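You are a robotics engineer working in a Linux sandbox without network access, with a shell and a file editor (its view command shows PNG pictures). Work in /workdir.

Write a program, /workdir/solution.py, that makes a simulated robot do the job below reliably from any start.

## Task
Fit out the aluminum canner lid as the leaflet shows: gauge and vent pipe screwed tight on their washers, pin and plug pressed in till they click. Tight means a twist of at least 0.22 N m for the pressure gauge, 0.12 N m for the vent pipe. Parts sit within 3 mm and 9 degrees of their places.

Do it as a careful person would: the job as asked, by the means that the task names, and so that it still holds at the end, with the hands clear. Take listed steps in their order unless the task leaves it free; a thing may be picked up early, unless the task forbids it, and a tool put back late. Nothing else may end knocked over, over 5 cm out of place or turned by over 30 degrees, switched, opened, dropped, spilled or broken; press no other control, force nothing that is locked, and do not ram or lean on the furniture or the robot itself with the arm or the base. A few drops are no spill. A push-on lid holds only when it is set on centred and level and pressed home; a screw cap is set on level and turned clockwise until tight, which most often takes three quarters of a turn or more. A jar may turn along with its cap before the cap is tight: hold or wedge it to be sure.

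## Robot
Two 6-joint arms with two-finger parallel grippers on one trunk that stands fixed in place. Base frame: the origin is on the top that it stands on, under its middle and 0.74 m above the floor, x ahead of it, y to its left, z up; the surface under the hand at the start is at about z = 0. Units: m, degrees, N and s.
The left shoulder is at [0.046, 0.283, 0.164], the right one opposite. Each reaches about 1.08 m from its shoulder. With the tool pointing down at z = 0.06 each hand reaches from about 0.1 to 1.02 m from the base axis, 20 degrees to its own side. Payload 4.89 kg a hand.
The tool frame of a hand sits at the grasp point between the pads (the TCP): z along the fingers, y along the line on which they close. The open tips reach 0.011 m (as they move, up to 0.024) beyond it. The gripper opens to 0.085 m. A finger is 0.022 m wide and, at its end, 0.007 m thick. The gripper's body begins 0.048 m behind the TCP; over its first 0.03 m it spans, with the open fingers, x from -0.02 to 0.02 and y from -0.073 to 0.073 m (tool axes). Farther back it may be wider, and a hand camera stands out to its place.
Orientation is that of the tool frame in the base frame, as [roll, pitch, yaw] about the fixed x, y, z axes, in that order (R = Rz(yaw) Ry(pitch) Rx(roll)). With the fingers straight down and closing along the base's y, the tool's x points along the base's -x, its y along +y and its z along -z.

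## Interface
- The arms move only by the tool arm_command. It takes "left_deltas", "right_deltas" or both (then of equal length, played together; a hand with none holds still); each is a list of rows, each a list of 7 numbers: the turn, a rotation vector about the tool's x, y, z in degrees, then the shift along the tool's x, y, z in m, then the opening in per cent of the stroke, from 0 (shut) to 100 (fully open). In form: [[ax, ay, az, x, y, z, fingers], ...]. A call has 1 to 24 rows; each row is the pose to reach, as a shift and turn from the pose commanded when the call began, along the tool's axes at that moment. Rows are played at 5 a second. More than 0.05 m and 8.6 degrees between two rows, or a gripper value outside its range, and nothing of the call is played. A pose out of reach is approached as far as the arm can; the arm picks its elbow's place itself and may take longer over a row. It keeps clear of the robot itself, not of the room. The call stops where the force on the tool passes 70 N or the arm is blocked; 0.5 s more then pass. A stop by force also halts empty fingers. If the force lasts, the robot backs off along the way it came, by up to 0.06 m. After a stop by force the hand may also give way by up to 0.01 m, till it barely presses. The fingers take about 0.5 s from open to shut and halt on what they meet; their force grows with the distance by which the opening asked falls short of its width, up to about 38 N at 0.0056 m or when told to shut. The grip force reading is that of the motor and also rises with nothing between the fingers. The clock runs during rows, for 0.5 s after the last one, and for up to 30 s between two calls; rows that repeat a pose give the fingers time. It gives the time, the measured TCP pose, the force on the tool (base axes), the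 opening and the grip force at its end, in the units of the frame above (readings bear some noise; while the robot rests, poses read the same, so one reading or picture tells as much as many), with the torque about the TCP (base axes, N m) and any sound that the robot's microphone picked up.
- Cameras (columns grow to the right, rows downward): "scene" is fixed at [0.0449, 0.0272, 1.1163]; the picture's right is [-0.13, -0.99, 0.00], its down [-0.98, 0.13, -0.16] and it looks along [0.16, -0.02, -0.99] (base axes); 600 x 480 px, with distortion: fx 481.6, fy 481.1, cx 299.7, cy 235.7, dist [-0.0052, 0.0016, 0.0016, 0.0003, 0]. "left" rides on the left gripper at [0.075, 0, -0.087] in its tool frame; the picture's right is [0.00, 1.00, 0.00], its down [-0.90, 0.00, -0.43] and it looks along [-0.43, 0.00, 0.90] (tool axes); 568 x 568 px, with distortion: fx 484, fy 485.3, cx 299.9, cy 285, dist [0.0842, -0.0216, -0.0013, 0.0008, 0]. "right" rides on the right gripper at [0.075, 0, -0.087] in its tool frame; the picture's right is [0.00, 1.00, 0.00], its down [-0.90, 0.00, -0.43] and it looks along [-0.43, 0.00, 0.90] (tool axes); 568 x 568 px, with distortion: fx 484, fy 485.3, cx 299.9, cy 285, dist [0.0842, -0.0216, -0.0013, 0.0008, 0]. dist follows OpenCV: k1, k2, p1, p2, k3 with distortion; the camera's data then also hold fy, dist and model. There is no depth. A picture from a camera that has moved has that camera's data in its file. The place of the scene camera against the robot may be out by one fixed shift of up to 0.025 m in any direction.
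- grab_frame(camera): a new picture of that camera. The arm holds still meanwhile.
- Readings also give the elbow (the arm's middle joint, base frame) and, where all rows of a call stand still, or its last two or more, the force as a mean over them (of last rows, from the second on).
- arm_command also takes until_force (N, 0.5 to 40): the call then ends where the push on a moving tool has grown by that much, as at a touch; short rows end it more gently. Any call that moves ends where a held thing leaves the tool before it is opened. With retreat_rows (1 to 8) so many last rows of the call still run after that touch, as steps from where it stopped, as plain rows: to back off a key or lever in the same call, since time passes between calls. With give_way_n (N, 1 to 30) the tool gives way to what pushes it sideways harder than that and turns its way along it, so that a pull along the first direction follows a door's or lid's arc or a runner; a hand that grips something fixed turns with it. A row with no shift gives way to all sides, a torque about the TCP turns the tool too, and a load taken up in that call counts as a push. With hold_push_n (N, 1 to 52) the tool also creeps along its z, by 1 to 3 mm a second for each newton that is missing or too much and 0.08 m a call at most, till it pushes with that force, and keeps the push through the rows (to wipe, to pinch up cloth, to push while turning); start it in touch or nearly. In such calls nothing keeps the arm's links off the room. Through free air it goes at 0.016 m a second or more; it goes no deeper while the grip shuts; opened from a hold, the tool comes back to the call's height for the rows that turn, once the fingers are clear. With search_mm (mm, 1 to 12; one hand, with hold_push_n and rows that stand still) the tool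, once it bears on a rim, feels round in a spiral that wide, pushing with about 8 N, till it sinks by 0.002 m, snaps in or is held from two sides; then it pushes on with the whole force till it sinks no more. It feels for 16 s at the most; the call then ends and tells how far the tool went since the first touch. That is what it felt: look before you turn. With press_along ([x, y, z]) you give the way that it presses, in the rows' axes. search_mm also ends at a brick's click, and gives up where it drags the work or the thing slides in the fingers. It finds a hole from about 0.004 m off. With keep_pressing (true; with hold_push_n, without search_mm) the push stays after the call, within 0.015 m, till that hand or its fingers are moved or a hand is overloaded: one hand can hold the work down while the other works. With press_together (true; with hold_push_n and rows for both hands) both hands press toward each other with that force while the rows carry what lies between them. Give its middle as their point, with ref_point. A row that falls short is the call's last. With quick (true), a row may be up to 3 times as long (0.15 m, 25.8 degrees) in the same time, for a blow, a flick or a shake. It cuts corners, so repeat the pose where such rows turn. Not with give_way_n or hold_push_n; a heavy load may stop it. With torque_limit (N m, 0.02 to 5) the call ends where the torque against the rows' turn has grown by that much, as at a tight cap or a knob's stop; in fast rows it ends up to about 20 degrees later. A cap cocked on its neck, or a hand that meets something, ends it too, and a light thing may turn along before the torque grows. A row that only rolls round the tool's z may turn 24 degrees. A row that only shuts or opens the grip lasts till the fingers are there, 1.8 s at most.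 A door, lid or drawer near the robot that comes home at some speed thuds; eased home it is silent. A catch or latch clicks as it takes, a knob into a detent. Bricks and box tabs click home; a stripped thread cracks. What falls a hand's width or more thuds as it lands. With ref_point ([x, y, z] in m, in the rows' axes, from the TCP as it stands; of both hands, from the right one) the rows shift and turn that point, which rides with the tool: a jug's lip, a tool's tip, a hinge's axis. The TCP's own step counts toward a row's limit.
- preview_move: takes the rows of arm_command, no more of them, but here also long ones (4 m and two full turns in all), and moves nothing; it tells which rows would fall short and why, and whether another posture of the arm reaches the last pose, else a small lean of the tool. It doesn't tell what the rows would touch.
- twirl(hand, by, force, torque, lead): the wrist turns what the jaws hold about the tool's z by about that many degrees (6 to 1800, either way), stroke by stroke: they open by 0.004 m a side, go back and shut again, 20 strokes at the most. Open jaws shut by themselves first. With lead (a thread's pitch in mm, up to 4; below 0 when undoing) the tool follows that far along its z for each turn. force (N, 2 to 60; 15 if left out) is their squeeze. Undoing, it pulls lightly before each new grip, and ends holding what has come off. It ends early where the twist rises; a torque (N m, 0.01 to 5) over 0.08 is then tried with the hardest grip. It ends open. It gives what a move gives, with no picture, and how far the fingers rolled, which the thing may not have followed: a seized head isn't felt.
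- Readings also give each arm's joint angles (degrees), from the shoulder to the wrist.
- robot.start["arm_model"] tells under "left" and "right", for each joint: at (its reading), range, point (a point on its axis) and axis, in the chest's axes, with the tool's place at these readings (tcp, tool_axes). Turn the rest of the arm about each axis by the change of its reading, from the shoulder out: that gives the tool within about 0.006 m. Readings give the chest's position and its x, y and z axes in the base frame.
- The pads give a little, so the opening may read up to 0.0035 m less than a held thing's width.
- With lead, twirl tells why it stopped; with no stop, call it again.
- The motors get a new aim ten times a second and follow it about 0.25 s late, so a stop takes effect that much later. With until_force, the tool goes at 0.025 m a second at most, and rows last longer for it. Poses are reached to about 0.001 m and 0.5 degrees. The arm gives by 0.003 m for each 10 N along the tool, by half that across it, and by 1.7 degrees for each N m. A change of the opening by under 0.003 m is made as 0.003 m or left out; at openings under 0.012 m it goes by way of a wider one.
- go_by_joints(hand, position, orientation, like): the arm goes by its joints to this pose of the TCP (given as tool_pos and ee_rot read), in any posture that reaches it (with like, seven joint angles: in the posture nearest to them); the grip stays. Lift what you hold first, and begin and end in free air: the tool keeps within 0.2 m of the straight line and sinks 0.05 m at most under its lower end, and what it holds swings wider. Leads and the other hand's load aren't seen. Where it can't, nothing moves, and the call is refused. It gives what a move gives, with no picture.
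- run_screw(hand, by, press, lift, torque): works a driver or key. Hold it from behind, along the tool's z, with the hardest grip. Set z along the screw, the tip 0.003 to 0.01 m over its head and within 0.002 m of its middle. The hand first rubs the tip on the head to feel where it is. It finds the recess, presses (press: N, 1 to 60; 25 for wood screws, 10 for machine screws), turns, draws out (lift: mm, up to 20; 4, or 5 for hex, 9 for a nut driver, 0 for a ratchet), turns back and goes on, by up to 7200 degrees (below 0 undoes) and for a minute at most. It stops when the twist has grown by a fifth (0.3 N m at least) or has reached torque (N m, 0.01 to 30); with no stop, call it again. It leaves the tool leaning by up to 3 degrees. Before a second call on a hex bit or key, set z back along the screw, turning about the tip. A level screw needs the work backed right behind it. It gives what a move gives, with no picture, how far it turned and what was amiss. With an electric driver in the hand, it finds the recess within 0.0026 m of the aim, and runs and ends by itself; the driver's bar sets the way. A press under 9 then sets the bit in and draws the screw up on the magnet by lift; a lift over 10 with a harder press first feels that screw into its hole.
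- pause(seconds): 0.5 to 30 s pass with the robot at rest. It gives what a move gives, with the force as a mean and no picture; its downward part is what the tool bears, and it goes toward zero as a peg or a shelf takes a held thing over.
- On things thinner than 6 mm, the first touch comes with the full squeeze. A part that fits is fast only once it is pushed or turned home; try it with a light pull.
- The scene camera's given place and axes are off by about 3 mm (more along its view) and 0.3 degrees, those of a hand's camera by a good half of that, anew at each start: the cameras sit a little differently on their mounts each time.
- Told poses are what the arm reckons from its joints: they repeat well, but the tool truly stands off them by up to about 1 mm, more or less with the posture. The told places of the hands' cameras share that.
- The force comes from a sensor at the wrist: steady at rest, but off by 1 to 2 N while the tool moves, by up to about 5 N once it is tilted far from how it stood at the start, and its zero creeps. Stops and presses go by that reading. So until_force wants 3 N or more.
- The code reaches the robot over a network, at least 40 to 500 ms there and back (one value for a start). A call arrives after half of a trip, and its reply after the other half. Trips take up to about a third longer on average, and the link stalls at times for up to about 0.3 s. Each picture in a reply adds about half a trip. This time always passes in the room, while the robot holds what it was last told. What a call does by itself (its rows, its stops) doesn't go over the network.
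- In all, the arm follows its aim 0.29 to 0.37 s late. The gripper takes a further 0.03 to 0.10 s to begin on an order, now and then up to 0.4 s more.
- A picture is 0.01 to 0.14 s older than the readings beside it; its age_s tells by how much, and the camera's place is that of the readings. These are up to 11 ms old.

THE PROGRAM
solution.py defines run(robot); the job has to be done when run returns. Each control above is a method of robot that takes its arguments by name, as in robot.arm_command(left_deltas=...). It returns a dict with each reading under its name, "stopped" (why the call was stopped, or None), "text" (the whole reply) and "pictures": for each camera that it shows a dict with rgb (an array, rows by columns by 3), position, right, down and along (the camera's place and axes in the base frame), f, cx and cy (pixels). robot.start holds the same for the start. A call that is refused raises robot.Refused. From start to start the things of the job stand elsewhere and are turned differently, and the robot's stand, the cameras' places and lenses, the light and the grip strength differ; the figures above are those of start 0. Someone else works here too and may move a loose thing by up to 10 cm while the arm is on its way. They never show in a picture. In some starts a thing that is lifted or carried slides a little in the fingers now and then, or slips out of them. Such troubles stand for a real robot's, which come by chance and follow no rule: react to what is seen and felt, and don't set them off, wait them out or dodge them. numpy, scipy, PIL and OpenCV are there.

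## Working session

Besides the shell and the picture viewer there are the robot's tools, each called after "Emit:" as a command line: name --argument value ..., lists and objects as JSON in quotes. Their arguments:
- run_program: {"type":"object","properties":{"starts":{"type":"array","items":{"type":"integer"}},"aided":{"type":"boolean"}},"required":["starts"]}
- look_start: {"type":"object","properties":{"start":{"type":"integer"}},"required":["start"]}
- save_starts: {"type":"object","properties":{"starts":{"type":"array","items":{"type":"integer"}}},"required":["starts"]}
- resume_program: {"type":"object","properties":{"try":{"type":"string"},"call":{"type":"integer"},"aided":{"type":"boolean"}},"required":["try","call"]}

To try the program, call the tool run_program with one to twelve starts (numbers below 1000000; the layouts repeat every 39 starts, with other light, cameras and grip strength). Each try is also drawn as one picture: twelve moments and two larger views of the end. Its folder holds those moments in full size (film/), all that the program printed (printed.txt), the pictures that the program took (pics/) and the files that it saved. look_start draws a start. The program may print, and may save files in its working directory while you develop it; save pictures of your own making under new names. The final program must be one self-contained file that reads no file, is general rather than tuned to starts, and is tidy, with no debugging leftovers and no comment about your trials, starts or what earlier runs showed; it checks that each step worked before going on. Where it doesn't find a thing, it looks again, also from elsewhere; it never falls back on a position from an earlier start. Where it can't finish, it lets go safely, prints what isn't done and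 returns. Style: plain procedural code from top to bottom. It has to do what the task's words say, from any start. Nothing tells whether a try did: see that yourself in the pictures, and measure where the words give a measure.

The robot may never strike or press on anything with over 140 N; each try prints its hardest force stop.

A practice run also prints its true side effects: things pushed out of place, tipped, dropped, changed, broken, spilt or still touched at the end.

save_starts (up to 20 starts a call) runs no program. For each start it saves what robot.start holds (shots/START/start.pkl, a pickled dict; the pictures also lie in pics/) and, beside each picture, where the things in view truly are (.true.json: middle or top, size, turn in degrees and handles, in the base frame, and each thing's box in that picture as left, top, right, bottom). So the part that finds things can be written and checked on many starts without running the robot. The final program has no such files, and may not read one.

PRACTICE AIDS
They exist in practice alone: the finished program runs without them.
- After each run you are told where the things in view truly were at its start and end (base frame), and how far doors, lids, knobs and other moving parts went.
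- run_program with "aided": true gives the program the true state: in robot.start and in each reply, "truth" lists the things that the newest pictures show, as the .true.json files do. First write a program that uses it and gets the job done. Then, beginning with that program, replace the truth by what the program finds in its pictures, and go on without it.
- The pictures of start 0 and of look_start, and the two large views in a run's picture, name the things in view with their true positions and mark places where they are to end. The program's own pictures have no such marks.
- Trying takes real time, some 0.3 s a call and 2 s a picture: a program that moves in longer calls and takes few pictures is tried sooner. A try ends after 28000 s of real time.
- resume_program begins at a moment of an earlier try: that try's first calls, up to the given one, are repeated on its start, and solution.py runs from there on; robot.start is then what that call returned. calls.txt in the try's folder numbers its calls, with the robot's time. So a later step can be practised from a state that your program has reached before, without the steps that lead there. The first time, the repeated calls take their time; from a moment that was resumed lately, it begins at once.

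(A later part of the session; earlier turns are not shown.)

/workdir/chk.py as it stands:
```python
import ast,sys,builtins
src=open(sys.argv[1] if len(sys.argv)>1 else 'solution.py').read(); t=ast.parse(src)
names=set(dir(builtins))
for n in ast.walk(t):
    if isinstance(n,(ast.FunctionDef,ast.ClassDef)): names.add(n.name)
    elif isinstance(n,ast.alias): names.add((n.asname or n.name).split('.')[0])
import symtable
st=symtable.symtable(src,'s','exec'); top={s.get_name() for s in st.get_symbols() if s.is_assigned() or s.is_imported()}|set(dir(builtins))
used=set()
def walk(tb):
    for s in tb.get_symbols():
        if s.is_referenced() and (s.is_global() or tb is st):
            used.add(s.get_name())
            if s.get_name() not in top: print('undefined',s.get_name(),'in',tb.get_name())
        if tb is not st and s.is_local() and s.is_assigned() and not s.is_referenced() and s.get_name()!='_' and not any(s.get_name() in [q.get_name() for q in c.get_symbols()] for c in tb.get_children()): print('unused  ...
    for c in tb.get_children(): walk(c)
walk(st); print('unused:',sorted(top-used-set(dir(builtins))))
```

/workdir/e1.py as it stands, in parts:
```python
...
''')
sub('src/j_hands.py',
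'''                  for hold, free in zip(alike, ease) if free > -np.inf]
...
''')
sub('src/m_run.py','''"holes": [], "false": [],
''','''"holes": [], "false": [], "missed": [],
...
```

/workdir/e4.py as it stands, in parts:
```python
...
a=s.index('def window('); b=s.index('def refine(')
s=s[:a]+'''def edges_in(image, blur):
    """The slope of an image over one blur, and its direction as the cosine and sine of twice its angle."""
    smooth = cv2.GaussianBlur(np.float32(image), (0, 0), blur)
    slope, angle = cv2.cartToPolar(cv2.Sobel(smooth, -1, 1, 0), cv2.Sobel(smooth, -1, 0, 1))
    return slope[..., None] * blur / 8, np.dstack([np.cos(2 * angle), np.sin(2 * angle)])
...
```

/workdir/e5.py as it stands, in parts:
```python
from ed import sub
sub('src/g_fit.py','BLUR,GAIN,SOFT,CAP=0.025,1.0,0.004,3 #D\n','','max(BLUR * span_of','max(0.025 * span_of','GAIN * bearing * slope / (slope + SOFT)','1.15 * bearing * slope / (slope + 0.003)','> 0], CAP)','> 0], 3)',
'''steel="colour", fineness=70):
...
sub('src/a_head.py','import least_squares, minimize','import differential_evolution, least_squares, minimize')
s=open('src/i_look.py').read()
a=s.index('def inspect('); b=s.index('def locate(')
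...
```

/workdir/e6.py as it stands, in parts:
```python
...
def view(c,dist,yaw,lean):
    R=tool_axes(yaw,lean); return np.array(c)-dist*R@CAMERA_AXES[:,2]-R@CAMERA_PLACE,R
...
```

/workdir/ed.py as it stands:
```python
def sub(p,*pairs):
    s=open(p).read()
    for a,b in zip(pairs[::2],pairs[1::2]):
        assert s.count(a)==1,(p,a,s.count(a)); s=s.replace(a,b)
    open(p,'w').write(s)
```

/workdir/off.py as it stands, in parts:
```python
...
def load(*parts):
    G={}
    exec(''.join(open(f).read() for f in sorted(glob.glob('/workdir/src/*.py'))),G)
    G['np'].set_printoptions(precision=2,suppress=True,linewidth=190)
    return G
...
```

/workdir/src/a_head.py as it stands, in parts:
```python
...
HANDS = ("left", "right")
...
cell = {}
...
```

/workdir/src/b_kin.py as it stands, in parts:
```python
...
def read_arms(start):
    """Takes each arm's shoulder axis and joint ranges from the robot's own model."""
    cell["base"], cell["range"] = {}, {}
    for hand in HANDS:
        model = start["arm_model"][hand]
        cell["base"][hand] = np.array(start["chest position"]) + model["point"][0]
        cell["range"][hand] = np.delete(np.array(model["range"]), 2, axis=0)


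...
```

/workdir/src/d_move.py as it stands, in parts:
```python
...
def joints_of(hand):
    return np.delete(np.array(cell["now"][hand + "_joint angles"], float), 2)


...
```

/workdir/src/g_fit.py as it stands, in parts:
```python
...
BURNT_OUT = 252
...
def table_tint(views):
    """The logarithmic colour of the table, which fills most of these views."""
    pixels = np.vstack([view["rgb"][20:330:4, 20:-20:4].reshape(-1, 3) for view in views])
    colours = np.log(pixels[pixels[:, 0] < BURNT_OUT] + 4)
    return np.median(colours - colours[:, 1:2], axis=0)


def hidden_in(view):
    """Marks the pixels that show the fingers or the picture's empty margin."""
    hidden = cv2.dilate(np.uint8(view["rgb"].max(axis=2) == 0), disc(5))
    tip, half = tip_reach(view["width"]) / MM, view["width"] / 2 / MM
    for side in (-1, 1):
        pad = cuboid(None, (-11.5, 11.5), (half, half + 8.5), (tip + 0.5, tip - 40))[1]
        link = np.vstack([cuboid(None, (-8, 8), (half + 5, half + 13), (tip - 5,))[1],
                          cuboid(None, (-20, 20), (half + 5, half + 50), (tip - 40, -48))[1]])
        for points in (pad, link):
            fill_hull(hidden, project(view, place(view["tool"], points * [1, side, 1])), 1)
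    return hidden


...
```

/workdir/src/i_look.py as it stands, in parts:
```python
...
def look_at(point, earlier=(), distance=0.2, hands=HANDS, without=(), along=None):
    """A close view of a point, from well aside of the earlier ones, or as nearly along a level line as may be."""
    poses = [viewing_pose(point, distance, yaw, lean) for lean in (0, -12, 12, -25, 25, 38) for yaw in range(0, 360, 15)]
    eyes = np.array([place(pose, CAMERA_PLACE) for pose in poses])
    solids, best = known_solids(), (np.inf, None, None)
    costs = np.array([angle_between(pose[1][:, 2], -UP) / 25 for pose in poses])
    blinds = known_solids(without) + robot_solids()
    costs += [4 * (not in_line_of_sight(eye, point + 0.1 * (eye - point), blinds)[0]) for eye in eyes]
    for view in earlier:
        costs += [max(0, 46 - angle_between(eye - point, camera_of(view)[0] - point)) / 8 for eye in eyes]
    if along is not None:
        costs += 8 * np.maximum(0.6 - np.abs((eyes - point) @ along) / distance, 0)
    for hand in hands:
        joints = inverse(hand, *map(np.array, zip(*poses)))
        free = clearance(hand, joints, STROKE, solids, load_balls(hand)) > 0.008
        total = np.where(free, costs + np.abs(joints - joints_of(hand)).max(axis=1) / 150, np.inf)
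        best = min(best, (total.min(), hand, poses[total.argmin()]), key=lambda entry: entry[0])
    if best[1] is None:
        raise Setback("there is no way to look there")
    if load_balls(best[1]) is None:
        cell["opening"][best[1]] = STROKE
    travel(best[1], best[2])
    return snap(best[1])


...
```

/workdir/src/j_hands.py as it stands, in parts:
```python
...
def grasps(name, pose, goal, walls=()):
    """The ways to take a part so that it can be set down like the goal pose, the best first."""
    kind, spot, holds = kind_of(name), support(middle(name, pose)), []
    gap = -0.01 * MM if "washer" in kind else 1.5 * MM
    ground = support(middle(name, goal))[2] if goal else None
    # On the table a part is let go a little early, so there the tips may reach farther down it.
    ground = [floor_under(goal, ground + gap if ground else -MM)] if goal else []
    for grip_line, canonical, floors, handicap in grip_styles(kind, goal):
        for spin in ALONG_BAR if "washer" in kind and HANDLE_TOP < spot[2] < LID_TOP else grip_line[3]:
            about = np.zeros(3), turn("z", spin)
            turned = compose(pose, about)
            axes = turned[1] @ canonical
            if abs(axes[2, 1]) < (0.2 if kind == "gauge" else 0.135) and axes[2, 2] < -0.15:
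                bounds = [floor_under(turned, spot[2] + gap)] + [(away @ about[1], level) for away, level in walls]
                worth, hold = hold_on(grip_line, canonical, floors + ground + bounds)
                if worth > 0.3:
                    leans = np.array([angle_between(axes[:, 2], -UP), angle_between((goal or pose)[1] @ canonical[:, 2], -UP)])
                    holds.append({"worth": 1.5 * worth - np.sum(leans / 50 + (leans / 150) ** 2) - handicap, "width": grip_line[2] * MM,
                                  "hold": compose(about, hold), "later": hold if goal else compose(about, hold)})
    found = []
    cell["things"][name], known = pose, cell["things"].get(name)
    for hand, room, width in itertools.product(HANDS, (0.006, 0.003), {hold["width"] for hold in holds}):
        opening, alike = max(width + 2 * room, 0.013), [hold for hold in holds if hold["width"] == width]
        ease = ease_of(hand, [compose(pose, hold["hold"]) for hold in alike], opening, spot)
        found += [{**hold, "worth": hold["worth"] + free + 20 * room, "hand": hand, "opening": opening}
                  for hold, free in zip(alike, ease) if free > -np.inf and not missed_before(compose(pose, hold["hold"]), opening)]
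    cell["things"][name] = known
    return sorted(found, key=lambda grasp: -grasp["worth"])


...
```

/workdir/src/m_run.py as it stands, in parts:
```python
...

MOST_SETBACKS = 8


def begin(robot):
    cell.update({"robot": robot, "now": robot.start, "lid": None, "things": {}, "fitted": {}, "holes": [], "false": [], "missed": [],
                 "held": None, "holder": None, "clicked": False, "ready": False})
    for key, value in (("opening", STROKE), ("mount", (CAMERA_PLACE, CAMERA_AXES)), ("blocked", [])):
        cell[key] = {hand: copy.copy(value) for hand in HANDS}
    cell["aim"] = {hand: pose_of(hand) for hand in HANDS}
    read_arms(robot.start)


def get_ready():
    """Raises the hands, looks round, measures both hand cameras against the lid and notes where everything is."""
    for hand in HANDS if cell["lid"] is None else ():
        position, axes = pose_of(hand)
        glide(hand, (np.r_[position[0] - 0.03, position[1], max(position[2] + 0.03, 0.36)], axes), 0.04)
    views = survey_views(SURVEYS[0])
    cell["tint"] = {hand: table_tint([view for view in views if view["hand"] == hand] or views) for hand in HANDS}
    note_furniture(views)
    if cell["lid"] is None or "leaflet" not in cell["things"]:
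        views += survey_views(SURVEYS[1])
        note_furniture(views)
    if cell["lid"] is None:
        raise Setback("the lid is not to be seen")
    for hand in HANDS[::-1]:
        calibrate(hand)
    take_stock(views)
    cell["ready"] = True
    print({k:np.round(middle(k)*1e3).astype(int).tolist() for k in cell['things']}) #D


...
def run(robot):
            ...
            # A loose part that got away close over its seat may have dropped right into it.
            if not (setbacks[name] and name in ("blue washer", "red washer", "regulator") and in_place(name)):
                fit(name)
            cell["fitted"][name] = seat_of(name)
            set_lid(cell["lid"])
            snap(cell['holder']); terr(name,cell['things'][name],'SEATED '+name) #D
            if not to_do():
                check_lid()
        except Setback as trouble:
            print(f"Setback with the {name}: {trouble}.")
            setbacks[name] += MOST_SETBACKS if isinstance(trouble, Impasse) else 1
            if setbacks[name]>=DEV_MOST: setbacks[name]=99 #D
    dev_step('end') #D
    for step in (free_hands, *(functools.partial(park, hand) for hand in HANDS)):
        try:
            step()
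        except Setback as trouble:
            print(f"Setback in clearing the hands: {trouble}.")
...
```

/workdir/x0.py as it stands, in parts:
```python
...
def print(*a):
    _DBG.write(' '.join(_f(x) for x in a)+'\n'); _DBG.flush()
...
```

```bash
cd /workdir && python3 - <<'E'
from ed import sub
sub('src/m_run.py',
'''    cell["tint"] = {hand: table_tint([view for view in views if view["hand"] == hand] or views) for hand in HANDS}
''','''    for hand in HANDS:
        own = [view for view in views if view["hand"] == hand] or views
        cell["tint"][hand], cell["glare"][hand] = table_tint(own), glare_in(own)
''',
'''("blocked", [])):''','''("blocked", []), ("tint", None), ("glare", 0)):''')
sub('src/g_fit.py',
'''def hidden_in(view):''','''def glare_in(views):
    """The handicap for a camera whose pictures are largely burnt out."""
    return 10 * max(np.mean([view["rgb"][..., 0] > BURNT_OUT for view in views]) - 0.2, 0)


def hidden_in(view):''')
sub('src/i_look.py',
'''costs + np.abs(joints - joints_of(hand)).max(axis=1) / 150, np.inf)''','''costs + cell["glare"][hand] + np.abs(joints - joints_of(hand)).max(axis=1) / 150, np.inf)''')
sub('src/j_hands.py',
'''hold["worth"] + free + 20 * room, "hand"''','''hold["worth"] + free + 20 * room - cell["glare"][hand] / 2, "hand"''')
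E
ls shots | wc -l
```

```text
40
```

Emit:
save_starts --starts '[300,301,302,303,304,305,306,307,308,309,310,311,312,313,314,315,316,317,318,319]'

```text
shots/300: start.pkl, pics/000_scene.true.json, pics/000_right.true.json, pics/000_left.true.json
shots/301: start.pkl, pics/000_scene.true.json, pics/000_right.true.json, pics/000_left.true.json
shots/302: start.pkl, pics/000_scene.true.json, pics/000_right.true.json, pics/000_left.true.json
shots/303: start.pkl, pics/000_scene.true.json, pics/000_right.true.json, pics/000_left.true.json
shots/304: start.pkl, pics/000_scene.true.json, pics/000_right.true.json, pics/000_left.true.json
shots/305: start.pkl, pics/000_scene.true.json, pics/000_right.true.json, pics/000_left.true.json
shots/306: start.pkl, pics/000_scene.true.json, pics/000_right.true.json, pics/000_left.true.json
shots/307: start.pkl, pics/000_scene.true.json, pics/000_right.true.json, pics/000_left.true.json
shots/308: start.pkl, pics/000_scene.true.json, pics/000_right.true.json, pics/000_left.true.json
shots/309: start.pkl, pics/000_scene.true.json, pics/000_right.true.json, pics/000_left.true.json
shots/310: start.pkl, pics/000_scene.true.json, pics/000_right.true.json, pics/000_left.true.json
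shots/311: start.pkl, pics/000_scene.true.json, pics/000_right.true.json, pics/000_left.true.json
shots/312: start.pkl, pics/000_scene.true.json, pics/000_right.true.json, pics/000_left.true.json
shots/313: start.pkl, pics/000_scene.true.json, pics/000_right.true.json, pics/000_left.true.json
shots/314: start.pkl, pics/000_scene.true.json, pics/000_right.true.json, pics/000_left.true.json
shots/315: start.pkl, pics/000_scene.true.json, pics/000_right.true.json, pics/000_left.true.json
shots/316: start.pkl, pics/000_scene.true.json, pics/000_right.true.json, pics/000_left.true.json
shots/317: start.pkl, pics/000_scene.true.json, pics/000_right.true.json, pics/000_left.true.json
shots/318: start.pkl, pics/000_scene.true.json, pics/000_right.true.json, pics/000_left.true.json
shots/319: start.pkl, pics/000_scene.true.json, pics/000_right.true.json, pics/000_left.true.json
```

Emit:
save_starts --starts '[320,321,322,323,324,325,326,327,328,329,330,331,332,333,334,335,336,337,338,339]'

```text
shots/320: start.pkl, pics/000_scene.true.json, pics/000_right.true.json, pics/000_left.true.json
shots/321: start.pkl, pics/000_scene.true.json, pics/000_right.true.json, pics/000_left.true.json
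shots/322: start.pkl, pics/000_scene.true.json, pics/000_right.true.json, pics/000_left.true.json
shots/323: start.pkl, pics/000_scene.true.json, pics/000_right.true.json, pics/000_left.true.json
shots/324: start.pkl, pics/000_scene.true.json, pics/000_right.true.json, pics/000_left.true.json
shots/325: start.pkl, pics/000_scene.true.json, pics/000_right.true.json, pics/000_left.true.json
shots/326: start.pkl, pics/000_scene.true.json, pics/000_right.true.json, pics/000_left.true.json
shots/327: start.pkl, pics/000_scene.true.json, pics/000_right.true.json, pics/000_left.true.json
shots/328: start.pkl, pics/000_scene.true.json, pics/000_right.true.json, pics/000_left.true.json
shots/329: start.pkl, pics/000_scene.true.json, pics/000_right.true.json, pics/000_left.true.json
shots/330: start.pkl, pics/000_scene.true.json, pics/000_right.true.json, pics/000_left.true.json
shots/331: start.pkl, pics/000_scene.true.json, pics/000_right.true.json, pics/000_left.true.json
shots/332: start.pkl, pics/000_scene.true.json, pics/000_right.true.json, pics/000_left.true.json
shots/333: start.pkl, pics/000_scene.true.json, pics/000_right.true.json, pics/000_left.true.json
shots/334: start.pkl, pics/000_scene.true.json, pics/000_right.true.json, pics/000_left.true.json
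shots/335: start.pkl, pics/000_scene.true.json, pics/000_right.true.json, pics/000_left.true.json
shots/336: start.pkl, pics/000_scene.true.json, pics/000_right.true.json, pics/000_left.true.json
shots/337: start.pkl, pics/000_scene.true.json, pics/000_right.true.json, pics/000_left.true.json
shots/338: start.pkl, pics/000_scene.true.json, pics/000_right.true.json, pics/000_left.true.json
shots/339: start.pkl, pics/000_scene.true.json, pics/000_right.true.json, pics/000_left.true.json
```

Emit:
save_starts --starts '[340,341,342,343,344,345,346,347,348,349,350,351,352,353,354,355,356,357,358,359]'

```text
shots/340: start.pkl, pics/000_scene.true.json, pics/000_right.true.json, pics/000_left.true.json
shots/341: start.pkl, pics/000_scene.true.json, pics/000_right.true.json, pics/000_left.true.json
shots/342: start.pkl, pics/000_scene.true.json, pics/000_right.true.json, pics/000_left.true.json
shots/343: start.pkl, pics/000_scene.true.json, pics/000_right.true.json, pics/000_left.true.json
shots/344: start.pkl, pics/000_scene.true.json, pics/000_right.true.json, pics/000_left.true.json
shots/345: start.pkl, pics/000_scene.true.json, pics/000_right.true.json, pics/000_left.true.json
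shots/346: start.pkl, pics/000_scene.true.json, pics/000_right.true.json, pics/000_left.true.json
shots/347: start.pkl, pics/000_scene.true.json, pics/000_right.true.json, pics/000_left.true.json
shots/348: start.pkl, pics/000_scene.true.json, pics/000_right.true.json, pics/000_left.true.json
shots/349: start.pkl, pics/000_scene.true.json, pics/000_right.true.json, pics/000_left.true.json
shots/350: start.pkl, pics/000_scene.true.json, pics/000_right.true.json, pics/000_left.true.json
shots/351: start.pkl, pics/000_scene.true.json, pics/000_right.true.json, pics/000_left.true.json
shots/352: start.pkl, pics/000_scene.true.json, pics/000_right.true.json, pics/000_left.true.json
shots/353: start.pkl, pics/000_scene.true.json, pics/000_right.true.json, pics/000_left.true.json
shots/354: start.pkl, pics/000_scene.true.json, pics/000_right.true.json, pics/000_left.true.json
shots/355: start.pkl, pics/000_scene.true.json, pics/000_right.true.json, pics/000_left.true.json
shots/356: start.pkl, pics/000_scene.true.json, pics/000_right.true.json, pics/000_left.true.json
shots/357: start.pkl, pics/000_scene.true.json, pics/000_right.true.json, pics/000_left.true.json
shots/358: start.pkl, pics/000_scene.true.json, pics/000_right.true.json, pics/000_left.true.json
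shots/359: start.pkl, pics/000_scene.true.json, pics/000_right.true.json, pics/000_left.true.json
```

Emit:
save_starts --starts '[360,361,362,363,364,365,366,367,368,369,370,371,372,373,374,375,376,377,378,379]'

```text
shots/360: start.pkl, pics/000_scene.true.json, pics/000_right.true.json, pics/000_left.true.json
shots/361: start.pkl, pics/000_scene.true.json, pics/000_right.true.json, pics/000_left.true.json
shots/362: start.pkl, pics/000_scene.true.json, pics/000_right.true.json, pics/000_left.true.json
shots/363: start.pkl, pics/000_scene.true.json, pics/000_right.true.json, pics/000_left.true.json
shots/364: start.pkl, pics/000_scene.true.json, pics/000_right.true.json, pics/000_left.true.json
shots/365: start.pkl, pics/000_scene.true.json, pics/000_right.true.json, pics/000_left.true.json
shots/366: start.pkl, pics/000_scene.true.json, pics/000_right.true.json, pics/000_left.true.json
shots/367: start.pkl, pics/000_scene.true.json, pics/000_right.true.json, pics/000_left.true.json
shots/368: start.pkl, pics/000_scene.true.json, pics/000_right.true.json, pics/000_left.true.json
shots/369: start.pkl, pics/000_scene.true.json, pics/000_right.true.json, pics/000_left.true.json
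shots/370: start.pkl, pics/000_scene.true.json, pics/000_right.true.json, pics/000_left.true.json
shots/371: start.pkl, pics/000_scene.true.json, pics/000_right.true.json, pics/000_left.true.json
shots/372: start.pkl, pics/000_scene.true.json, pics/000_right.true.json, pics/000_left.true.json
shots/373: start.pkl, pics/000_scene.true.json, pics/000_right.true.json, pics/000_left.true.json
shots/374: start.pkl, pics/000_scene.true.json, pics/000_right.true.json, pics/000_left.true.json
shots/375: start.pkl, pics/000_scene.true.json, pics/000_right.true.json, pics/000_left.true.json
shots/376: start.pkl, pics/000_scene.true.json, pics/000_right.true.json, pics/000_left.true.json
shots/377: start.pkl, pics/000_scene.true.json, pics/000_right.true.json, pics/000_left.true.json
shots/378: start.pkl, pics/000_scene.true.json, pics/000_right.true.json, pics/000_left.true.json
shots/379: start.pkl, pics/000_scene.true.json, pics/000_right.true.json, pics/000_left.true.json
```

```bash
cd /workdir && cat > t59.py <<'E'
import pickle,numpy as np,cv2,glob
R=[]
for s in range(300,380):
    P=pickle.load(open(f'shots/{s}/start.pkl','rb'))['pictures']
    for h in('left','right'):
        im=np.asarray(P[h]['rgb']); a=im[20:330,20:-20].reshape(-1,3).astype(float); m=np.median(a,axis=0)
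        g=im.mean(axis=2).astype(np.float32); noise=np.median(np.abs(g-cv2.GaussianBlur(g,(0,0),1.5))[20:330])
        e=np.percentile(np.abs(cv2.Laplacian(cv2.GaussianBlur(g,(0,0),0.7),-1)),99.7)/np.percentile(np.abs(cv2.Laplacian(cv2.GaussianBlur(g,(0,0),2.5),-1)),99.7)
        R.append((f'{s}{h[0]}',m[1],np.log(m[0]/m[1]),np.log(m[2]/m[1]),noise/m[1],e,im))
A=np.array([r[1:6] for r in R]); np.set_printoptions(precision=3,suppress=True)
for q in (0,2,10,50,90,98,100): print(q,np.percentile(A,q,axis=0))
pick=list(np.argsort(A[:,0])[[0,1,-3,-2,-1]])+[A[:,1].argmin(),A[:,1].argmax(),A[:,3].argmax(),*np.argsort(A[:,4])[:2]]
I=[cv2.putText(cv2.resize(R[i][6][...,::-1].copy(),(280,280)),R[i][0],(4,16),0,0.6,(0,255,0),2) for i in pick]
cv2.imwrite('v/a.png',np.vstack([np.hstack(I[:5]),np.hstack(I[5:])]))
E
python3 t59.py
```

```text
0 [62.    -0.006 -0.37   0.003  3.342]
2 [66.18   0.023 -0.332  0.003  4.162]
10 [72.9    0.073 -0.301  0.005  4.658]
50 [93.     0.27  -0.236  0.009  6.411]
90 [139.7     0.324  -0.113   0.017   8.422]
98 [194.2     0.364  -0.068   0.02    9.884]
100 [213.      0.432  -0.034   0.023  12.55 ]
```

View /workdir/v/a.png

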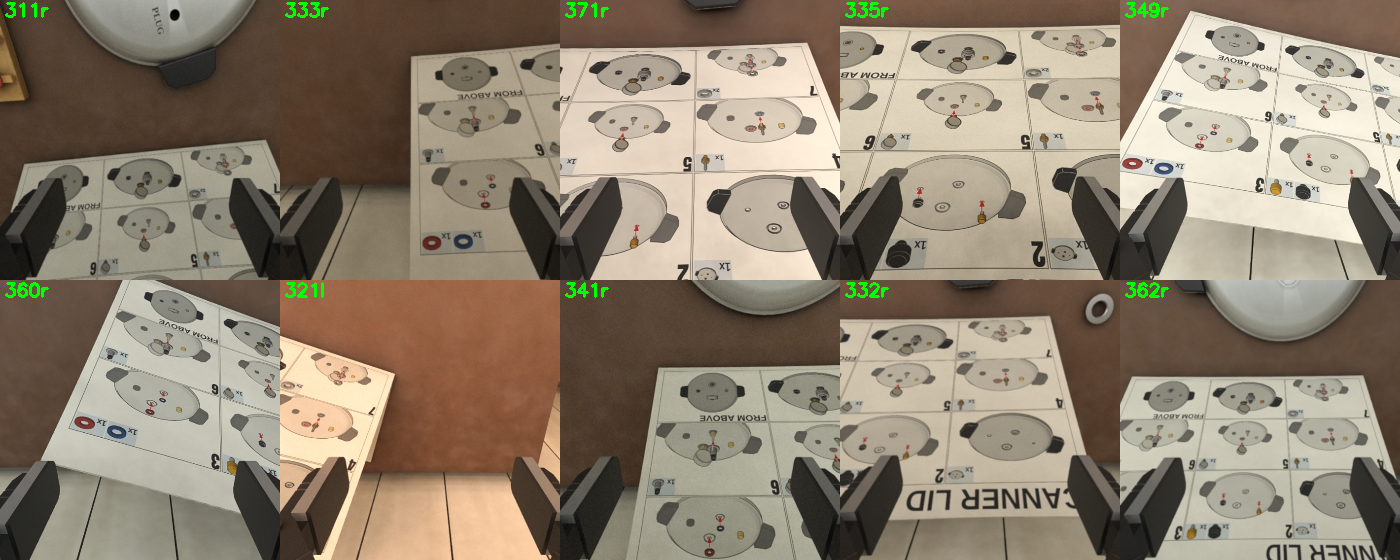

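```bash
cd /workdir && ls runs/040_start119/pics | head -8; python3 - <<'E'
import cv2,glob,numpy as np
fs=sorted(glob.glob('runs/040_start119/pics/*_right.png')); print(len(fs))
fl=sorted(glob.glob('runs/040_start119/pics/*_left.png'))
I=[cv2.putText(cv2.resize(cv2.imread(f),(230,230)),f[-13:-4],(4,16),0,0.6,(0,200,0),2) for f in fs[:3]+fs[8::8][:6]+fl[:3]]
cv2.imwrite('v/a.png',np.vstack([np.hstack(I[:6]),np.hstack(I[6:12])]))
E
```

```text
000_left.json
000_left.png
000_right.json
000_right.png
000_scene.json
000_scene.png
011_left.json
011_left.png
102
```

View /workdir/v/a.png

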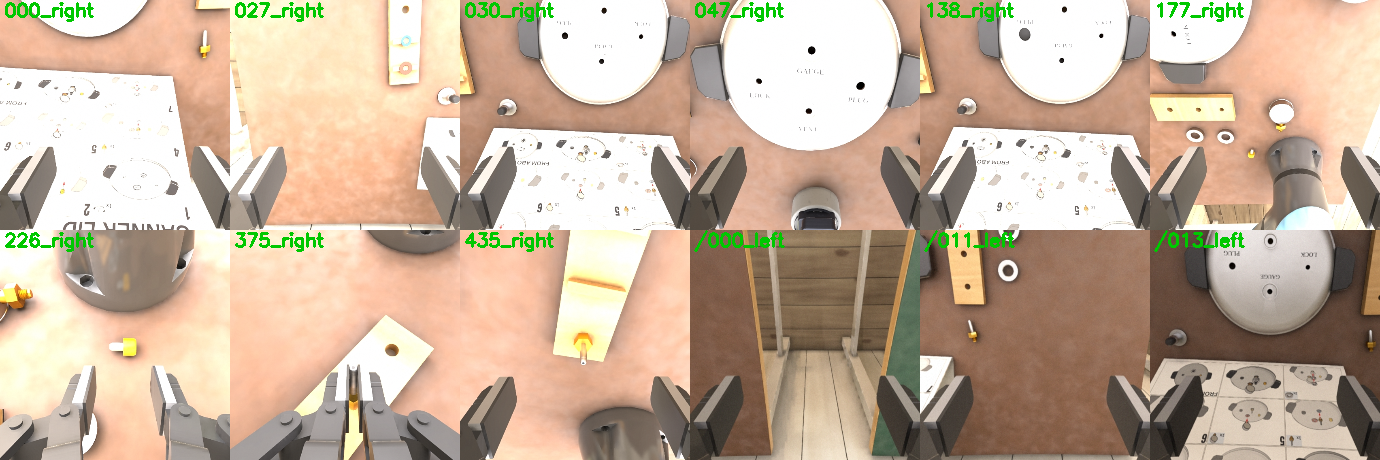

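```bash
cd /workdir && cat src/a_head.py src/b_kin.py src/c_clear.py; sed -n 1,126p src/h_world.py
```

```text
"""Fits out the canner lid in the leaflet's order: plug and pin, washers, vent pipe, gauge, regulator, rings.

Lengths are in metres and angles in degrees. A pose is a pair of a position and a rotation matrix.
"""
import copy
import functools
import itertools

import cv2
import numpy as np
from scipy.optimize import differential_evolution, least_squares, minimize
from scipy.spatial.transform import Rotation

MM = 0.001
HANDS = ("left", "right")
UP = np.array([0.0, 0.0, 1.0])
cell = {}


# ---------------------------------------------------------------- geometry

def turn(axis, angle):
    """The rotation by an angle about the axis 'x', 'y' or 'z'."""
    return Rotation.from_euler(axis, angle, degrees=True).as_matrix()


def tool_axes(yaw, lean=0.0):
    """Fingers down, the hand camera facing the heading yaw; a positive lean tips the fingers that way."""
    return turn("z", yaw) @ turn("y", 180 - lean)


def heading(vector):
    return float(np.degrees(np.arctan2(vector[1], vector[0])))


def direction(yaw):
    return np.array([np.cos(np.radians(yaw)), np.sin(np.radians(yaw)), 0.0])


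def wrap(angle, period=360.0):
    return (angle + period / 2) % period - period / 2


def angle_between(a, b):
    return float(np.degrees(np.arccos(np.clip(a @ b / norm(a) / norm(b), -1, 1))))


def swing_between(a, b):
    """The angle by which two poses are turned against each other."""
    return float(np.degrees(Rotation.from_matrix(a[1].T @ b[1]).magnitude()))


def norm(vector):
    return float(np.linalg.norm(vector))


def compose(outer, inner):
    return outer[0] + outer[1] @ inner[0], outer[1] @ inner[1]


def invert(pose):
    return -pose[1].T @ pose[0], pose[1].T


def shifted(pose, shift):
    return pose[0] + shift, pose[1]


def place(pose, points):
    """Points given in a pose's own axes, in the outer frame."""
    return np.asarray(points) @ pose[1].T + pose[0]


# ---------------------------------------------------------------- the arms

UPPER_ARM, FOREARM, ARM_OFFSET, WRIST, HAND_LENGTH = 0.425, 0.392, 0.134, 0.100, 0.242
CAMERA_PLACE = np.array([0.075, 0.0, -0.0875])
CAMERA_AXES = np.array([[0.0, -0.9027, -0.4303], [1.0, 0.0, 0.0], [0.0, -0.4303, 0.9027]])
STROKE = 0.085


def read_arms(start):
    """Takes each arm's shoulder axis and joint ranges from the robot's own model."""
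    cell["base"], cell["range"] = {}, {}
    for hand in HANDS:
        model = start["arm_model"][hand]
        cell["base"][hand] = np.array(start["chest position"]) + model["point"][0]
        cell["range"][hand] = np.delete(np.array(model["range"]), 2, axis=0)


def mirror(hand):
    """The right arm is the left one's mirror image."""
    return np.array([1.0, 1.0 if hand == "left" else -1.0, 1.0])


def forward(hand, joints):
    """For rows of six joint angles: the TCP, the tool's axes and the points that the links run through."""
    q = np.radians(np.atleast_2d(joints)).T[..., None]
    ahead = np.cos(q[0]) * [1, 0, 0] - np.sin(q[0]) * [0, 1, 0]
    aside = np.cross(UP, ahead)
    pitch = q[1] + q[2] - q[3]
    elbow = UPPER_ARM * (np.sin(q[1]) * ahead + np.cos(q[1]) * UP)
    wrist = elbow + FOREARM * (np.sin(q[1] + q[2]) * ahead + np.cos(q[1] + q[2]) * UP)
    link = np.cos(pitch) * ahead - np.sin(pitch) * UP
    z = np.sin(q[4]) * np.cross(aside, link) - np.cos(q[4]) * aside
    x = -np.cos(q[5]) * link + np.sin(q[5]) * np.cross(z, link)
    knee = wrist - ARM_OFFSET * aside
    last = knee + WRIST * link
    points = [0 * ahead - 0.14 * UP, 0 * ahead, -0.145 * aside, elbow - 0.145 * aside, elbow, wrist, knee, last,
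              last + 0.12 * z, last + HAND_LENGTH * z]
    flip = mirror(hand)
    points = np.stack(points, axis=1) * flip + cell["base"][hand]
    axes = np.stack([x, np.cross(z, x), z], axis=2) * flip[:, None] * flip
    return points[:, -1], axes, points[:, :-1]


def inverse(hand, positions, axes):
    """Joint angles with the elbow up for rows of poses; NaN where a pose is out of reach."""
    flip = mirror(hand)
    axes = np.reshape(axes, (-1, 3, 3)) * flip[:, None] * flip
    x, z = axes[:, :, 0], axes[:, :, 2]
    last = (np.reshape(positions, (-1, 3)) - cell["base"][hand]) * flip - HAND_LENGTH * z
    with np.errstate(invalid="ignore"):
        pan = -np.arctan2(last[:, 1], last[:, 0]) - np.arcsin(ARM_OFFSET / np.hypot(last[:, 0], last[:, 1]))
        ahead = np.stack([np.cos(pan), -np.sin(pan), 0 * pan], axis=1)
        pitch = np.arctan2(-np.sum(z * ahead, axis=1), -z[:, 2])
        swing = np.arccos(-np.sum(z * np.cross(UP, ahead), axis=1))
        link = np.cos(pitch)[:, None] * ahead - np.sin(pitch)[:, None] * UP
        wrist = last - WRIST * link
        out, high = np.sum(wrist * ahead, axis=1), wrist[:, 2]
        bend = np.arccos((out ** 2 + high ** 2 - UPPER_ARM ** 2 - FOREARM ** 2) / (2 * UPPER_ARM * FOREARM))
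    lift = np.arctan2(out, high) - np.arctan2(FOREARM * np.sin(bend), UPPER_ARM + FOREARM * np.cos(bend))
    roll = np.arctan2(np.sum(x * np.cross(z, link), axis=1), -np.sum(x * link, axis=1))
    joints = np.degrees(np.stack([pan, lift, bend, lift + bend - pitch, swing, roll], axis=1))
    joints[:, 0] = wrap(joints[:, 0])
    return joints


# ---------------------------------------------------------------- clearance

# For each link between two of forward()'s points: its radius, how many balls stand for it, and the shares of that
# way at which the first and the last one sit, since the upper arm and the forearm reach past their joints.
LINKS = [(0.071, 5, 0, 1), (0.068, 4, 0, 1), (0.056, 10, -0.09, 1), (0.068, 4, 0, 1), (0.046, 10, 0, 1.1),
         (0.056, 4, 0, 1), (0.054, 3, 0, 1), (0.043, 4, 0, 1)]
ARM_GAP, SHOULDER_GAP = 0.026, 0.04


def tip_reach(width):
    """How far the finger tips reach beyond the TCP at an opening."""
    return np.sqrt(0.05715 ** 2 - (width / 2 - 0.0054) ** 2) - 0.0328


def hand_balls(width):
    """Balls (x, y, z, radius) that fill the gripper and its camera, in the tool's axes."""
    tip, half = tip_reach(width), width / 2
    balls = [(0, 0, -0.068, 0.022), (0, 0, -0.108, 0.039), (-0.03, 0, -0.105, 0.035), (0.078, 0, -0.092, 0.025),
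             (0.045, 0, -0.112, 0.018)]
    for side in (-1, 1):
        balls += [(x, side * (half + 0.0035), tip - back, 0.0035)
                  for x in (-0.0075, 0, 0.0075) for back in (0.0035, 0.011, 0.019, 0.027)]
        balls += [(x, side * (half + out), tip - back, radius)
                  for x in (-0.005, 0.005) for out, back, radius in ((0.009, 0.041, 0.010), (0.016, 0.056, 0.014))]
        balls += [(0, side * 0.028, -0.068, 0.021), (0, side * 0.052, -0.068, 0.021), (0, side * 0.042, -0.092, 0.022)]
    return np.array(balls)


def arm_balls(hand, joints, width, load=None):
    """Centres and radii of balls that fill an arm and its load, and the link that each belongs to."""
    tcp, axes, points = forward(hand, joints)
    centres, radii, links = [], [], []
    for i, (radius, count, first, last) in enumerate(LINKS):
        share = np.linspace(first, last, count)[None, :, None]
        centres.append(points[:, i:i + 1] * (1 - share) + points[:, i + 1:i + 2] * share)
        radii += [radius] * count
        links += [i] * count
    own = hand_balls(width) if load is None else np.vstack([hand_balls(width), load])
    centres.append(tcp[:, None] + np.einsum("nij,kj->nki", axes, own[:, :3]))
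    return np.concatenate(centres, axis=1), np.r_[radii, own[:, 3]], np.r_[links, [len(LINKS)] * len(own)]


def box(pose, *size):
    return pose, np.array(size) / 2


def cylinder(pose, radius, height):
    return pose, np.array([radius, height / 2])


def distance_to(solid, points):
    """Signed distance from points to a box or a cylinder."""
    (centre, axes), half = solid
    local = (points - centre) @ axes
    if len(half) == 2:
        local = np.stack([np.hypot(local[..., 0], local[..., 1]), local[..., 2]], axis=-1)
    beyond = np.abs(local) - half
    return np.linalg.norm(np.maximum(beyond, 0), axis=-1) + np.minimum(beyond.max(axis=-1), 0)


def trunk_solids():
    """The robot's foot, its bracket and the mast that leans back from it."""
    upright = np.eye(3)
    return [cylinder((np.array([0, 0, 0.045]), upright), 0.05, 0.09),
            box((np.array([-0.022, 0, 0.095]), upright), 0.19, 0.054, 0.02),
            cylinder((np.array([-0.109, 0, 0.59]), turn("y", -12.2)), 0.02, 1.0)]


def clearance(hand, joints, width, solids, load=None, as_it_stands=False, first_link=2):
    """For rows of joint angles: the gap between the arm and the solids, the robot itself and the table.

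    The other arm counts as parked, unless it is to be taken as it stands.
    """
    joints = np.atleast_2d(joints)
    low, high = cell["range"][hand].T
    possible = np.all((joints > low + 1.5) & (joints < high - 1.5), axis=1)
    possible &= (np.abs(joints[:, 2] - 90) < 68) & (np.abs(joints[:, 4] - 90) < 72)
    for posture in cell["blocked"][hand] * (not as_it_stands):
        possible &= np.abs(joints - posture).max(axis=1) > 12
    gaps = np.full(len(joints), -1.0)
    if not possible.any():
        return gaps
    centres, radii, links = arm_balls(hand, joints[possible], width, load)
    bulky = (links > 1) & (radii > 0.015)
    gap = (centres[:, bulky, 2] - radii[bulky]).min(axis=1)
    moving, padded = links >= first_link, radii + 0.005 * (radii > 0.008)
    for solid in solids + trunk_solids():
        gap = np.minimum(gap, (distance_to(solid, centres[:, moving]) - padded[moving]).min(axis=1))
    other = HANDS[hand == "left"]
    other_centres, other_radii, other_links = arm_balls(other, joints_of(other) if as_it_stands else PARKED, STROKE)
    big = other_radii > 0.012
    pairs = [(links > 1, other_centres[:, big], other_radii[big] + ARM_GAP),
             (links > 5, centres[:, links < 3], radii[links < 3] + SHOULDER_GAP),
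             (links > 7, centres[:, links == 4], radii[links == 4])]
    for mine, theirs, their_radii in pairs:
        own = centres[:, mine]
        squared = (own ** 2).sum(2)[:, :, None] + (theirs ** 2).sum(2)[:, None] - 2 * own @ theirs.transpose(0, 2, 1)
        apart = np.sqrt(np.maximum(squared, 0)) - radii[mine][:, None] - their_radii
        gap = np.minimum(gap, apart.min(axis=(1, 2)))
    gaps[possible] = gap
    return gaps



# ---------------------------------------------------------------- what stands where

LID_TOP, LID_RADIUS, HANDLE_TOP, BLOCK_TOP = 0.030, 0.135, 0.024, 0.018
PARTS = ("plug", "pin", "blue washer", "red washer", "vent", "gauge", "regulator", "ring 1", "ring 2")
LIKELY, SURE = 0.5, {"vent": 0.55, "regulator": 0.55}
# The material that gives a thing away, and the size in mm of the patch that it makes.
TELLTALES = {"pin": ("gold", 14), "plug": ("black", 20), "vent": ("gold", 16), "gauge": ("steel", 42), "ring": ("steel", 36),
             "regulator": ("black", 16), "red washer": ("red", 24), "blue washer": ("blue", 20), "block": ("wood", 80)}


def kind_of(name):
    return name.rstrip(" 12")


def middle(name, pose=None):
    return place(pose or cell["things"][name], middle_of(kind_of(name)))


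def solids_of(kind, pose):
    """Boxes and cylinders that fill a thing."""
    solids = []
    for material, points, normals in SHAPES[kind]:
        size, centre = np.ptp(points, axis=0), (points.min(axis=0) + points.max(axis=0)) / 2
        if normals is None:
            solids.append(box(compose(pose, (centre, np.eye(3))), *size))
        elif abs(size[0] - size[1]) > MM:
            solids.append(cylinder(compose(pose, (centre, turn("x", 90))), size[0] / 2, size[1]))
        elif material != "gap":
            solids.append(cylinder(compose(pose, (centre, np.eye(3))), size[0] / 2, size[2]))
    return solids


def lid_solids():
    """The lid's body, its handles and the rims round the washers' recesses."""
    if cell["lid"] is None:
        return []
    body = cylinder(shifted(cell["lid"], LID_TOP / 2 * UP), LID_RADIUS, LID_TOP)
    handles = box(shifted(cell["lid"], HANDLE_TOP / 2 * UP), 0.336, 0.08, HANDLE_TOP)
    rims = [cylinder((place(cell["lid"], np.array(LID_HOLES[hole][:3]) * MM), np.eye(3)), radius, 0.005)
            for hole, radius in (("gauge", 0.017), ("vent", 0.014))]
    return [body, handles, *rims]


def leaflet_solids():
    """The leaflet with some room round it, least at its foot; till it has been seen, the whole back of the table."""
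    if "leaflet" not in cell["things"]:
        return [box((np.array([0.7, 0, 0.135]), np.eye(3)), 0.36, 0.9, 0.27)]
    sheet = compose(cell["things"]["leaflet"], SHEET)
    return [box(compose(sheet, (np.array([0, 0, -0.044]), np.eye(3))), 0.345, 0.44, 0.1),
            box(compose(sheet, (np.array([0.03, 0, -0.04]), np.eye(3))), 0.285, 0.46, 0.11)]


def wall_solids():
    """The wall, which may begin right behind the leaflet, and bounds to both sides, where others work."""
    back = max(0.7, cell["things"]["leaflet"][0][0] + 0.1) if "leaflet" in cell["things"] else 0.7
    return [box((np.array(centre), np.eye(3)), 2, 2, 2) for centre in ([back + 1, 0, 0], [0, 2.12, 0], [0, -2.12, 0])]


def known_solids(without=()):
    """Everything on and round the table, but for what a hand holds."""
    solids = lid_solids() + leaflet_solids() + wall_solids()
    for name, pose in cell["things"].items():
        if name not in (*without, cell["held"], "leaflet"):
            solids += solids_of(kind_of(name), pose)
    return solids


def load_balls(hand):
    """Balls that fill what a hand holds, in the tool's axes."""
    if cell["held"] is None or cell["holder"] != hand:
        return None
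    balls = []
    for (centre, axes), (radius, half) in solids_of(kind_of(cell["held"]), cell["in hand"]):
        size = min(radius, half)
        steps = np.linspace(-1, 1, 5)[:, None] * (half - size) * axes[:, 2]
        rim = [axes @ direction(angle) * (radius - size) for angle in range(0, 360, 45)]
        balls += [np.r_[centre + step, size] for step in (steps if half > radius else rim)]
    return np.array(balls)


def clutter_height():
    return 0.085 if "leaflet" not in cell["things"] else max([0.05] + [
        place(pose, points_of(kind_of(name)))[:, 2].max() for name, pose in cell["things"].items()
        if name in PARTS and name not in cell["fitted"] and name != cell["held"]])


def support(point):
    """The spot under a point on which a thing would rest: on the lid, its handles, a block, a bar or the table."""
    carriers = lid_solids()[:2] + [solids_of(kind_of(name), pose)[0] for name, pose in cell["things"].items()
                                   if kind_of(name) in ("block", "bar")]
    tops = [centre[2] + half[-1] for (centre, axes), half in carriers
            if distance_to(((centre, axes), half), np.r_[point[:2], centre[2]]) < 0]
    return np.r_[point[:2], round(max(tops, default=0.0), 4)]


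def robot_solids():
    """The trunk and the feet of both arms."""
    feet = [cylinder((cell["base"][hand] * [1, 1, 0.7], np.eye(3)), 0.072, 0.23) for hand in HANDS]
    return trunk_solids() + feet


def in_line_of_sight(eye, points, solids):
    """For rows of points, whether no solid lies between them and the eye."""
    rays = eye + np.linspace(0, 1, 40)[:, None, None] * (np.atleast_2d(points) - eye)
    return np.all([distance_to(solid, rays).min(axis=0) > 0.004 for solid in solids], axis=0)


def screens():
    return robot_solids() + (leaflet_solids() if "leaflet" in cell["things"] else [])


def shown_in(view, points):
    """For rows of points, whether the view has them in plain sight."""
    pixels = project(view, np.atleast_2d(points))
    columns, rows = np.clip(pixels, 0, np.array(view["rgb"].shape[1::-1]) - 1).astype(int).T
    return (hidden_in(view)[rows, columns] == 0) & in_line_of_sight(camera_of(view)[0], points, screens())


def cues_at(point):
    """On the lid and right beside it, steel is told by its edges, not by its colour. So is black on the lid's handles."""
    near = any(distance_to(solid, point * [1, 1, 0]) < 0.015 for solid in lid_solids()[:2])
    return dict.fromkeys(["steel"] * near + ["black"] * int(support(point)[2] == HANDLE_TOP), "edges")
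```

```bash
cd /workdir && python3 - <<'E'
from ed import sub
sub('src/m_run.py',
'''MOST_SETBACKS = 8
''','''MOST_SETBACKS = 8
# A picture that the sums make no sense of is a setback like any other.
TROUBLES = Setback, ArithmeticError, LookupError, ValueError
''',
'''        except Setback as trouble:
            print(f"Setback with''','''        except TROUBLES as trouble:
            import traceback; isinstance(trouble,Setback) or print('Setback BUG',traceback.format_exc()) #D
            print(f"Setback with''',
'''        except Setback as trouble:
            print(f"Setback in clearing''','''        except TROUBLES as trouble:
            print(f"Setback in clearing''')
E
cat > fin.sh <<'E'
#!/bin/bash
cd /workdir; cat src/*.py | grep -v '#D' | python3 -c "
import sys,re
t=sys.stdin.read(); t=re.sub(r'\n{4,}','\n\n\n',t).rstrip()+'\n'; sys.stdout.write(t)" > solution.py
python3 chk.py; wc solution.py; awk 'length>140{print FNR": "length}' solution.py | tr '\n' ' '
E
chmod +x fin.sh; ./fin.sh; echo; awk 'length>120' solution.py | wc -l; awk 'length>130' solution.py | wc -l; grep -n "print(" solution.py; python3 -c "import pyflakes" 2>&1 | tail -1
```

```text
unused local tip hand_balls
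unused local half hand_balls
unused local other_links clearance
unused local swing between
unused local pose match_pattern
unused local spots see_lid
unused local pose errors
unused local centre load_balls
unused local rays in_line_of_sight
unused local blends leads
unused local span see_leaflet
unused local blinds look_at
unused local view look_at
unused local marks note_furniture
unused local floors grip_styles
unused local ends grip_styles
unused local others socket_goals
unused local funnel next_trial
unused local along peek
unused local across peek
unused local lever note_roll
unused local position put_aside
unused local shift genexpr
unused local position seat_goals
unused local axes seat_goals
unused local marks find_lid
unused local start turn_gauge
unused local value begin
unused: ['run']
 1960 12483 96190 solution.py

59
15
1034:                print("Skipped a view:", trouble)
1953:            print(f"Setback with the {name}: {trouble}.")
1959:            print(f"Setback in clearing the hands: {trouble}.")
1960:    print(f"Not done: {', '.join(to_do())}." if to_do() else "The lid is fitted out.")
ModuleNotFoundError: No module named 'pyflakes'
```

```bash
cd /workdir && for f in src/*.py; do grep -v '#D' $f | awk -v f=${f#src/} 'length>124{print substr(f,1,1)": "$0}'; done
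```

```text
e:             spots.append((centre + np.r_[(middle - len(grey) // 2) * pitch, 0], 2 * np.sqrt(moments["m00"] / np.pi) * pitch))
f: LID_HOLES = {"pin": (-74, -4, 29.5, 8.5), "plug": (74, -4, 29.5, 12.5), "gauge": (0, 42, 29.5, 10.4), "vent": (0, -48, 29.5, 10.4)}
f:     candidates = {name: [point for point, size in spots if abs(size / MM - hole[3]) < 1.2] for name, hole in LID_HOLES.items()}
f:     """Where a camera sits on its hand and where the lid is, from the lid's holes in views all round; None if they disagree."""
g: SHAPES.update({"seated " + kind: [piece for piece in pieces if piece[1][:, 2].min() > -MM] for kind, pieces in SHAPES.items()})
g:     "vent": {90: ALL_ROUND, 0: [0]}, "gauge": {90: ALL_ROUND, 0: HALF_ROUND}, "regulator": {0: [0], 103: ALL_ROUND}, "ring": {0: [0]},
g:     maps = {material: overhead(view, view["maps"][material], centre, half, pitch) for material in sorted(materials - set(cues))}
g:         slope, bearing = edges_in(overhead(view, view["light"], centre, half, pitch), max(0.025 * span_of(kind) / pitch, 0.6))
g:         maps["edges"] = 1.15 * bearing * slope / (slope + 0.003) * overhead(view, view["shown"], centre, half, pitch)[..., None]
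g:         pixels = (eye + rays * (plane[2] - eye[2]) / np.minimum(rays[:, 2:], -MM) - plane)[:, :2] / sight["pitch"] + size // 2
g:         found.append((sight["maps"][name], (inside / (inside.sum() + 1) - margin / (margin.sum() + 1)) / 2, inside.sum() ** 0.3 + 1e-6))
g:         x = differential_evolution(cost, bounds, strategy="randtobest1bin", maxiter=45, popsize=10, seed=0, polish=False, x0=x).x
h: TELLTALES = {"pin": ("gold", 14), "plug": ("black", 20), "vent": ("gold", 16), "gauge": ("steel", 42), "ring": ("steel", 36),
h:     points = centre + (np.stack([columns, rows, 0 * rows], axis=1)[order] - [len(values) // 2] * np.array([1, 1, 0])) * pitch
h:             rough += [(score, pose, view, cues) for score, pose in fits if ("black" in cues) == ("black" in cues_at(middle(kind, pose)))]
h:         if score > 0.25 and len(found) < 10 and sum(norm(middle(kind, pose) - middle(kind, other)) < 0.025 for _, other in found) < 2:
h:     rough = [entry for view in views for y in (-0.25, 0, 0.25) for entry in scan(view, "leaflet", np.array([0.6, y, 0]), 0.14, {})]
h:         scores = [likeness([window(view, "leaflet", middle("leaflet", pose), 2 * span, span / 40, {})], "leaflet", pose) for view in views]
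h:         score, pose = refine([views[i] for i in np.argsort(scores)[-3:]], "leaflet", pose, level_motions("leaflet", pose), {}, fineness=40)
i:         if norm((middle(other) - point)[:2]) < 0.016 or any(distance_to(solid, point) < 0.003 for solid in solids_of(*known)):
i:     fits = sorted((refine(views, kind, pose, level_motions(kind, pose), cues) for pose in rough), key=lambda entry: -entry[0])
j: SCREWING_GRIPS = {"vent": ((0, 0, 0), (0, 0, 11), 17.3, range(30, 360, 60)), "gauge": ((0, 0, 46), (0, 0, 66), 23, (90, 270))}
j:     return any(norm(tool[0] - other[0]) < 0.008 and abs(opening - width) < MM and np.abs(np.sum(tool[1] * other[1], axis=0)).min() > 0.93
j:                     leans = np.array([angle_between(axes[:, 2], -UP), angle_between((goal or pose)[1] @ canonical[:, 2], -UP)])
j:                     holds.append({"worth": 1.5 * worth - np.sum(leans / 50 + (leans / 150) ** 2) - handicap, "width": grip_line[2] * MM,
j:         found += [{**hold, "worth": hold["worth"] + free + 20 * room - cell["glare"][hand] / 2, "hand": hand, "opening": opening}
j:                   for hold, free in zip(alike, ease) if free > -np.inf and not missed_before(compose(pose, hold["hold"]), opening)]
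j:     holes = [hole for hole in holes if name != "gauge" or all(norm((hole - base)[:2]) > 0.225 for base in cell["base"].values())]
j:     tilts = [sign * tilt for tilt in RESTS[kind] for sign in (1, -1) if 45 < tilt < 135 or sign > 0 and kind not in SCREWING_GRIPS]
k:         raise Setback(f"the {cell['held']} has slipped in the fingers" if still_held() else f"the {cell['held']} has dropped")
k:         trial = {**cell["last view"], "hand": hand, "tool": (tool[0] + shift, tool[1] @ turn("y", tip)), "width": width_of(hand)}
k:                 and clearance(hand, inverse(hand, *trial["tool"]), width_of(hand), known_solids(), load_balls(hand))[0] > 0.008):
l:          "regulator": ("vent", "vent", 49, 22, 13), "ring 1": ("vent", "regulator", 53, 43, 13), "ring 2": ("vent", "regulator", 63, 33, 8)}
m:     cell.update({"robot": robot, "now": robot.start, "lid": None, "things": {}, "fitted": {}, "holes": [], "false": [], "missed": [],
m:     for key, value in (("opening", STROKE), ("mount", (CAMERA_PLACE, CAMERA_AXES)), ("blocked", []), ("tint", None), ("glare", 0)):
```

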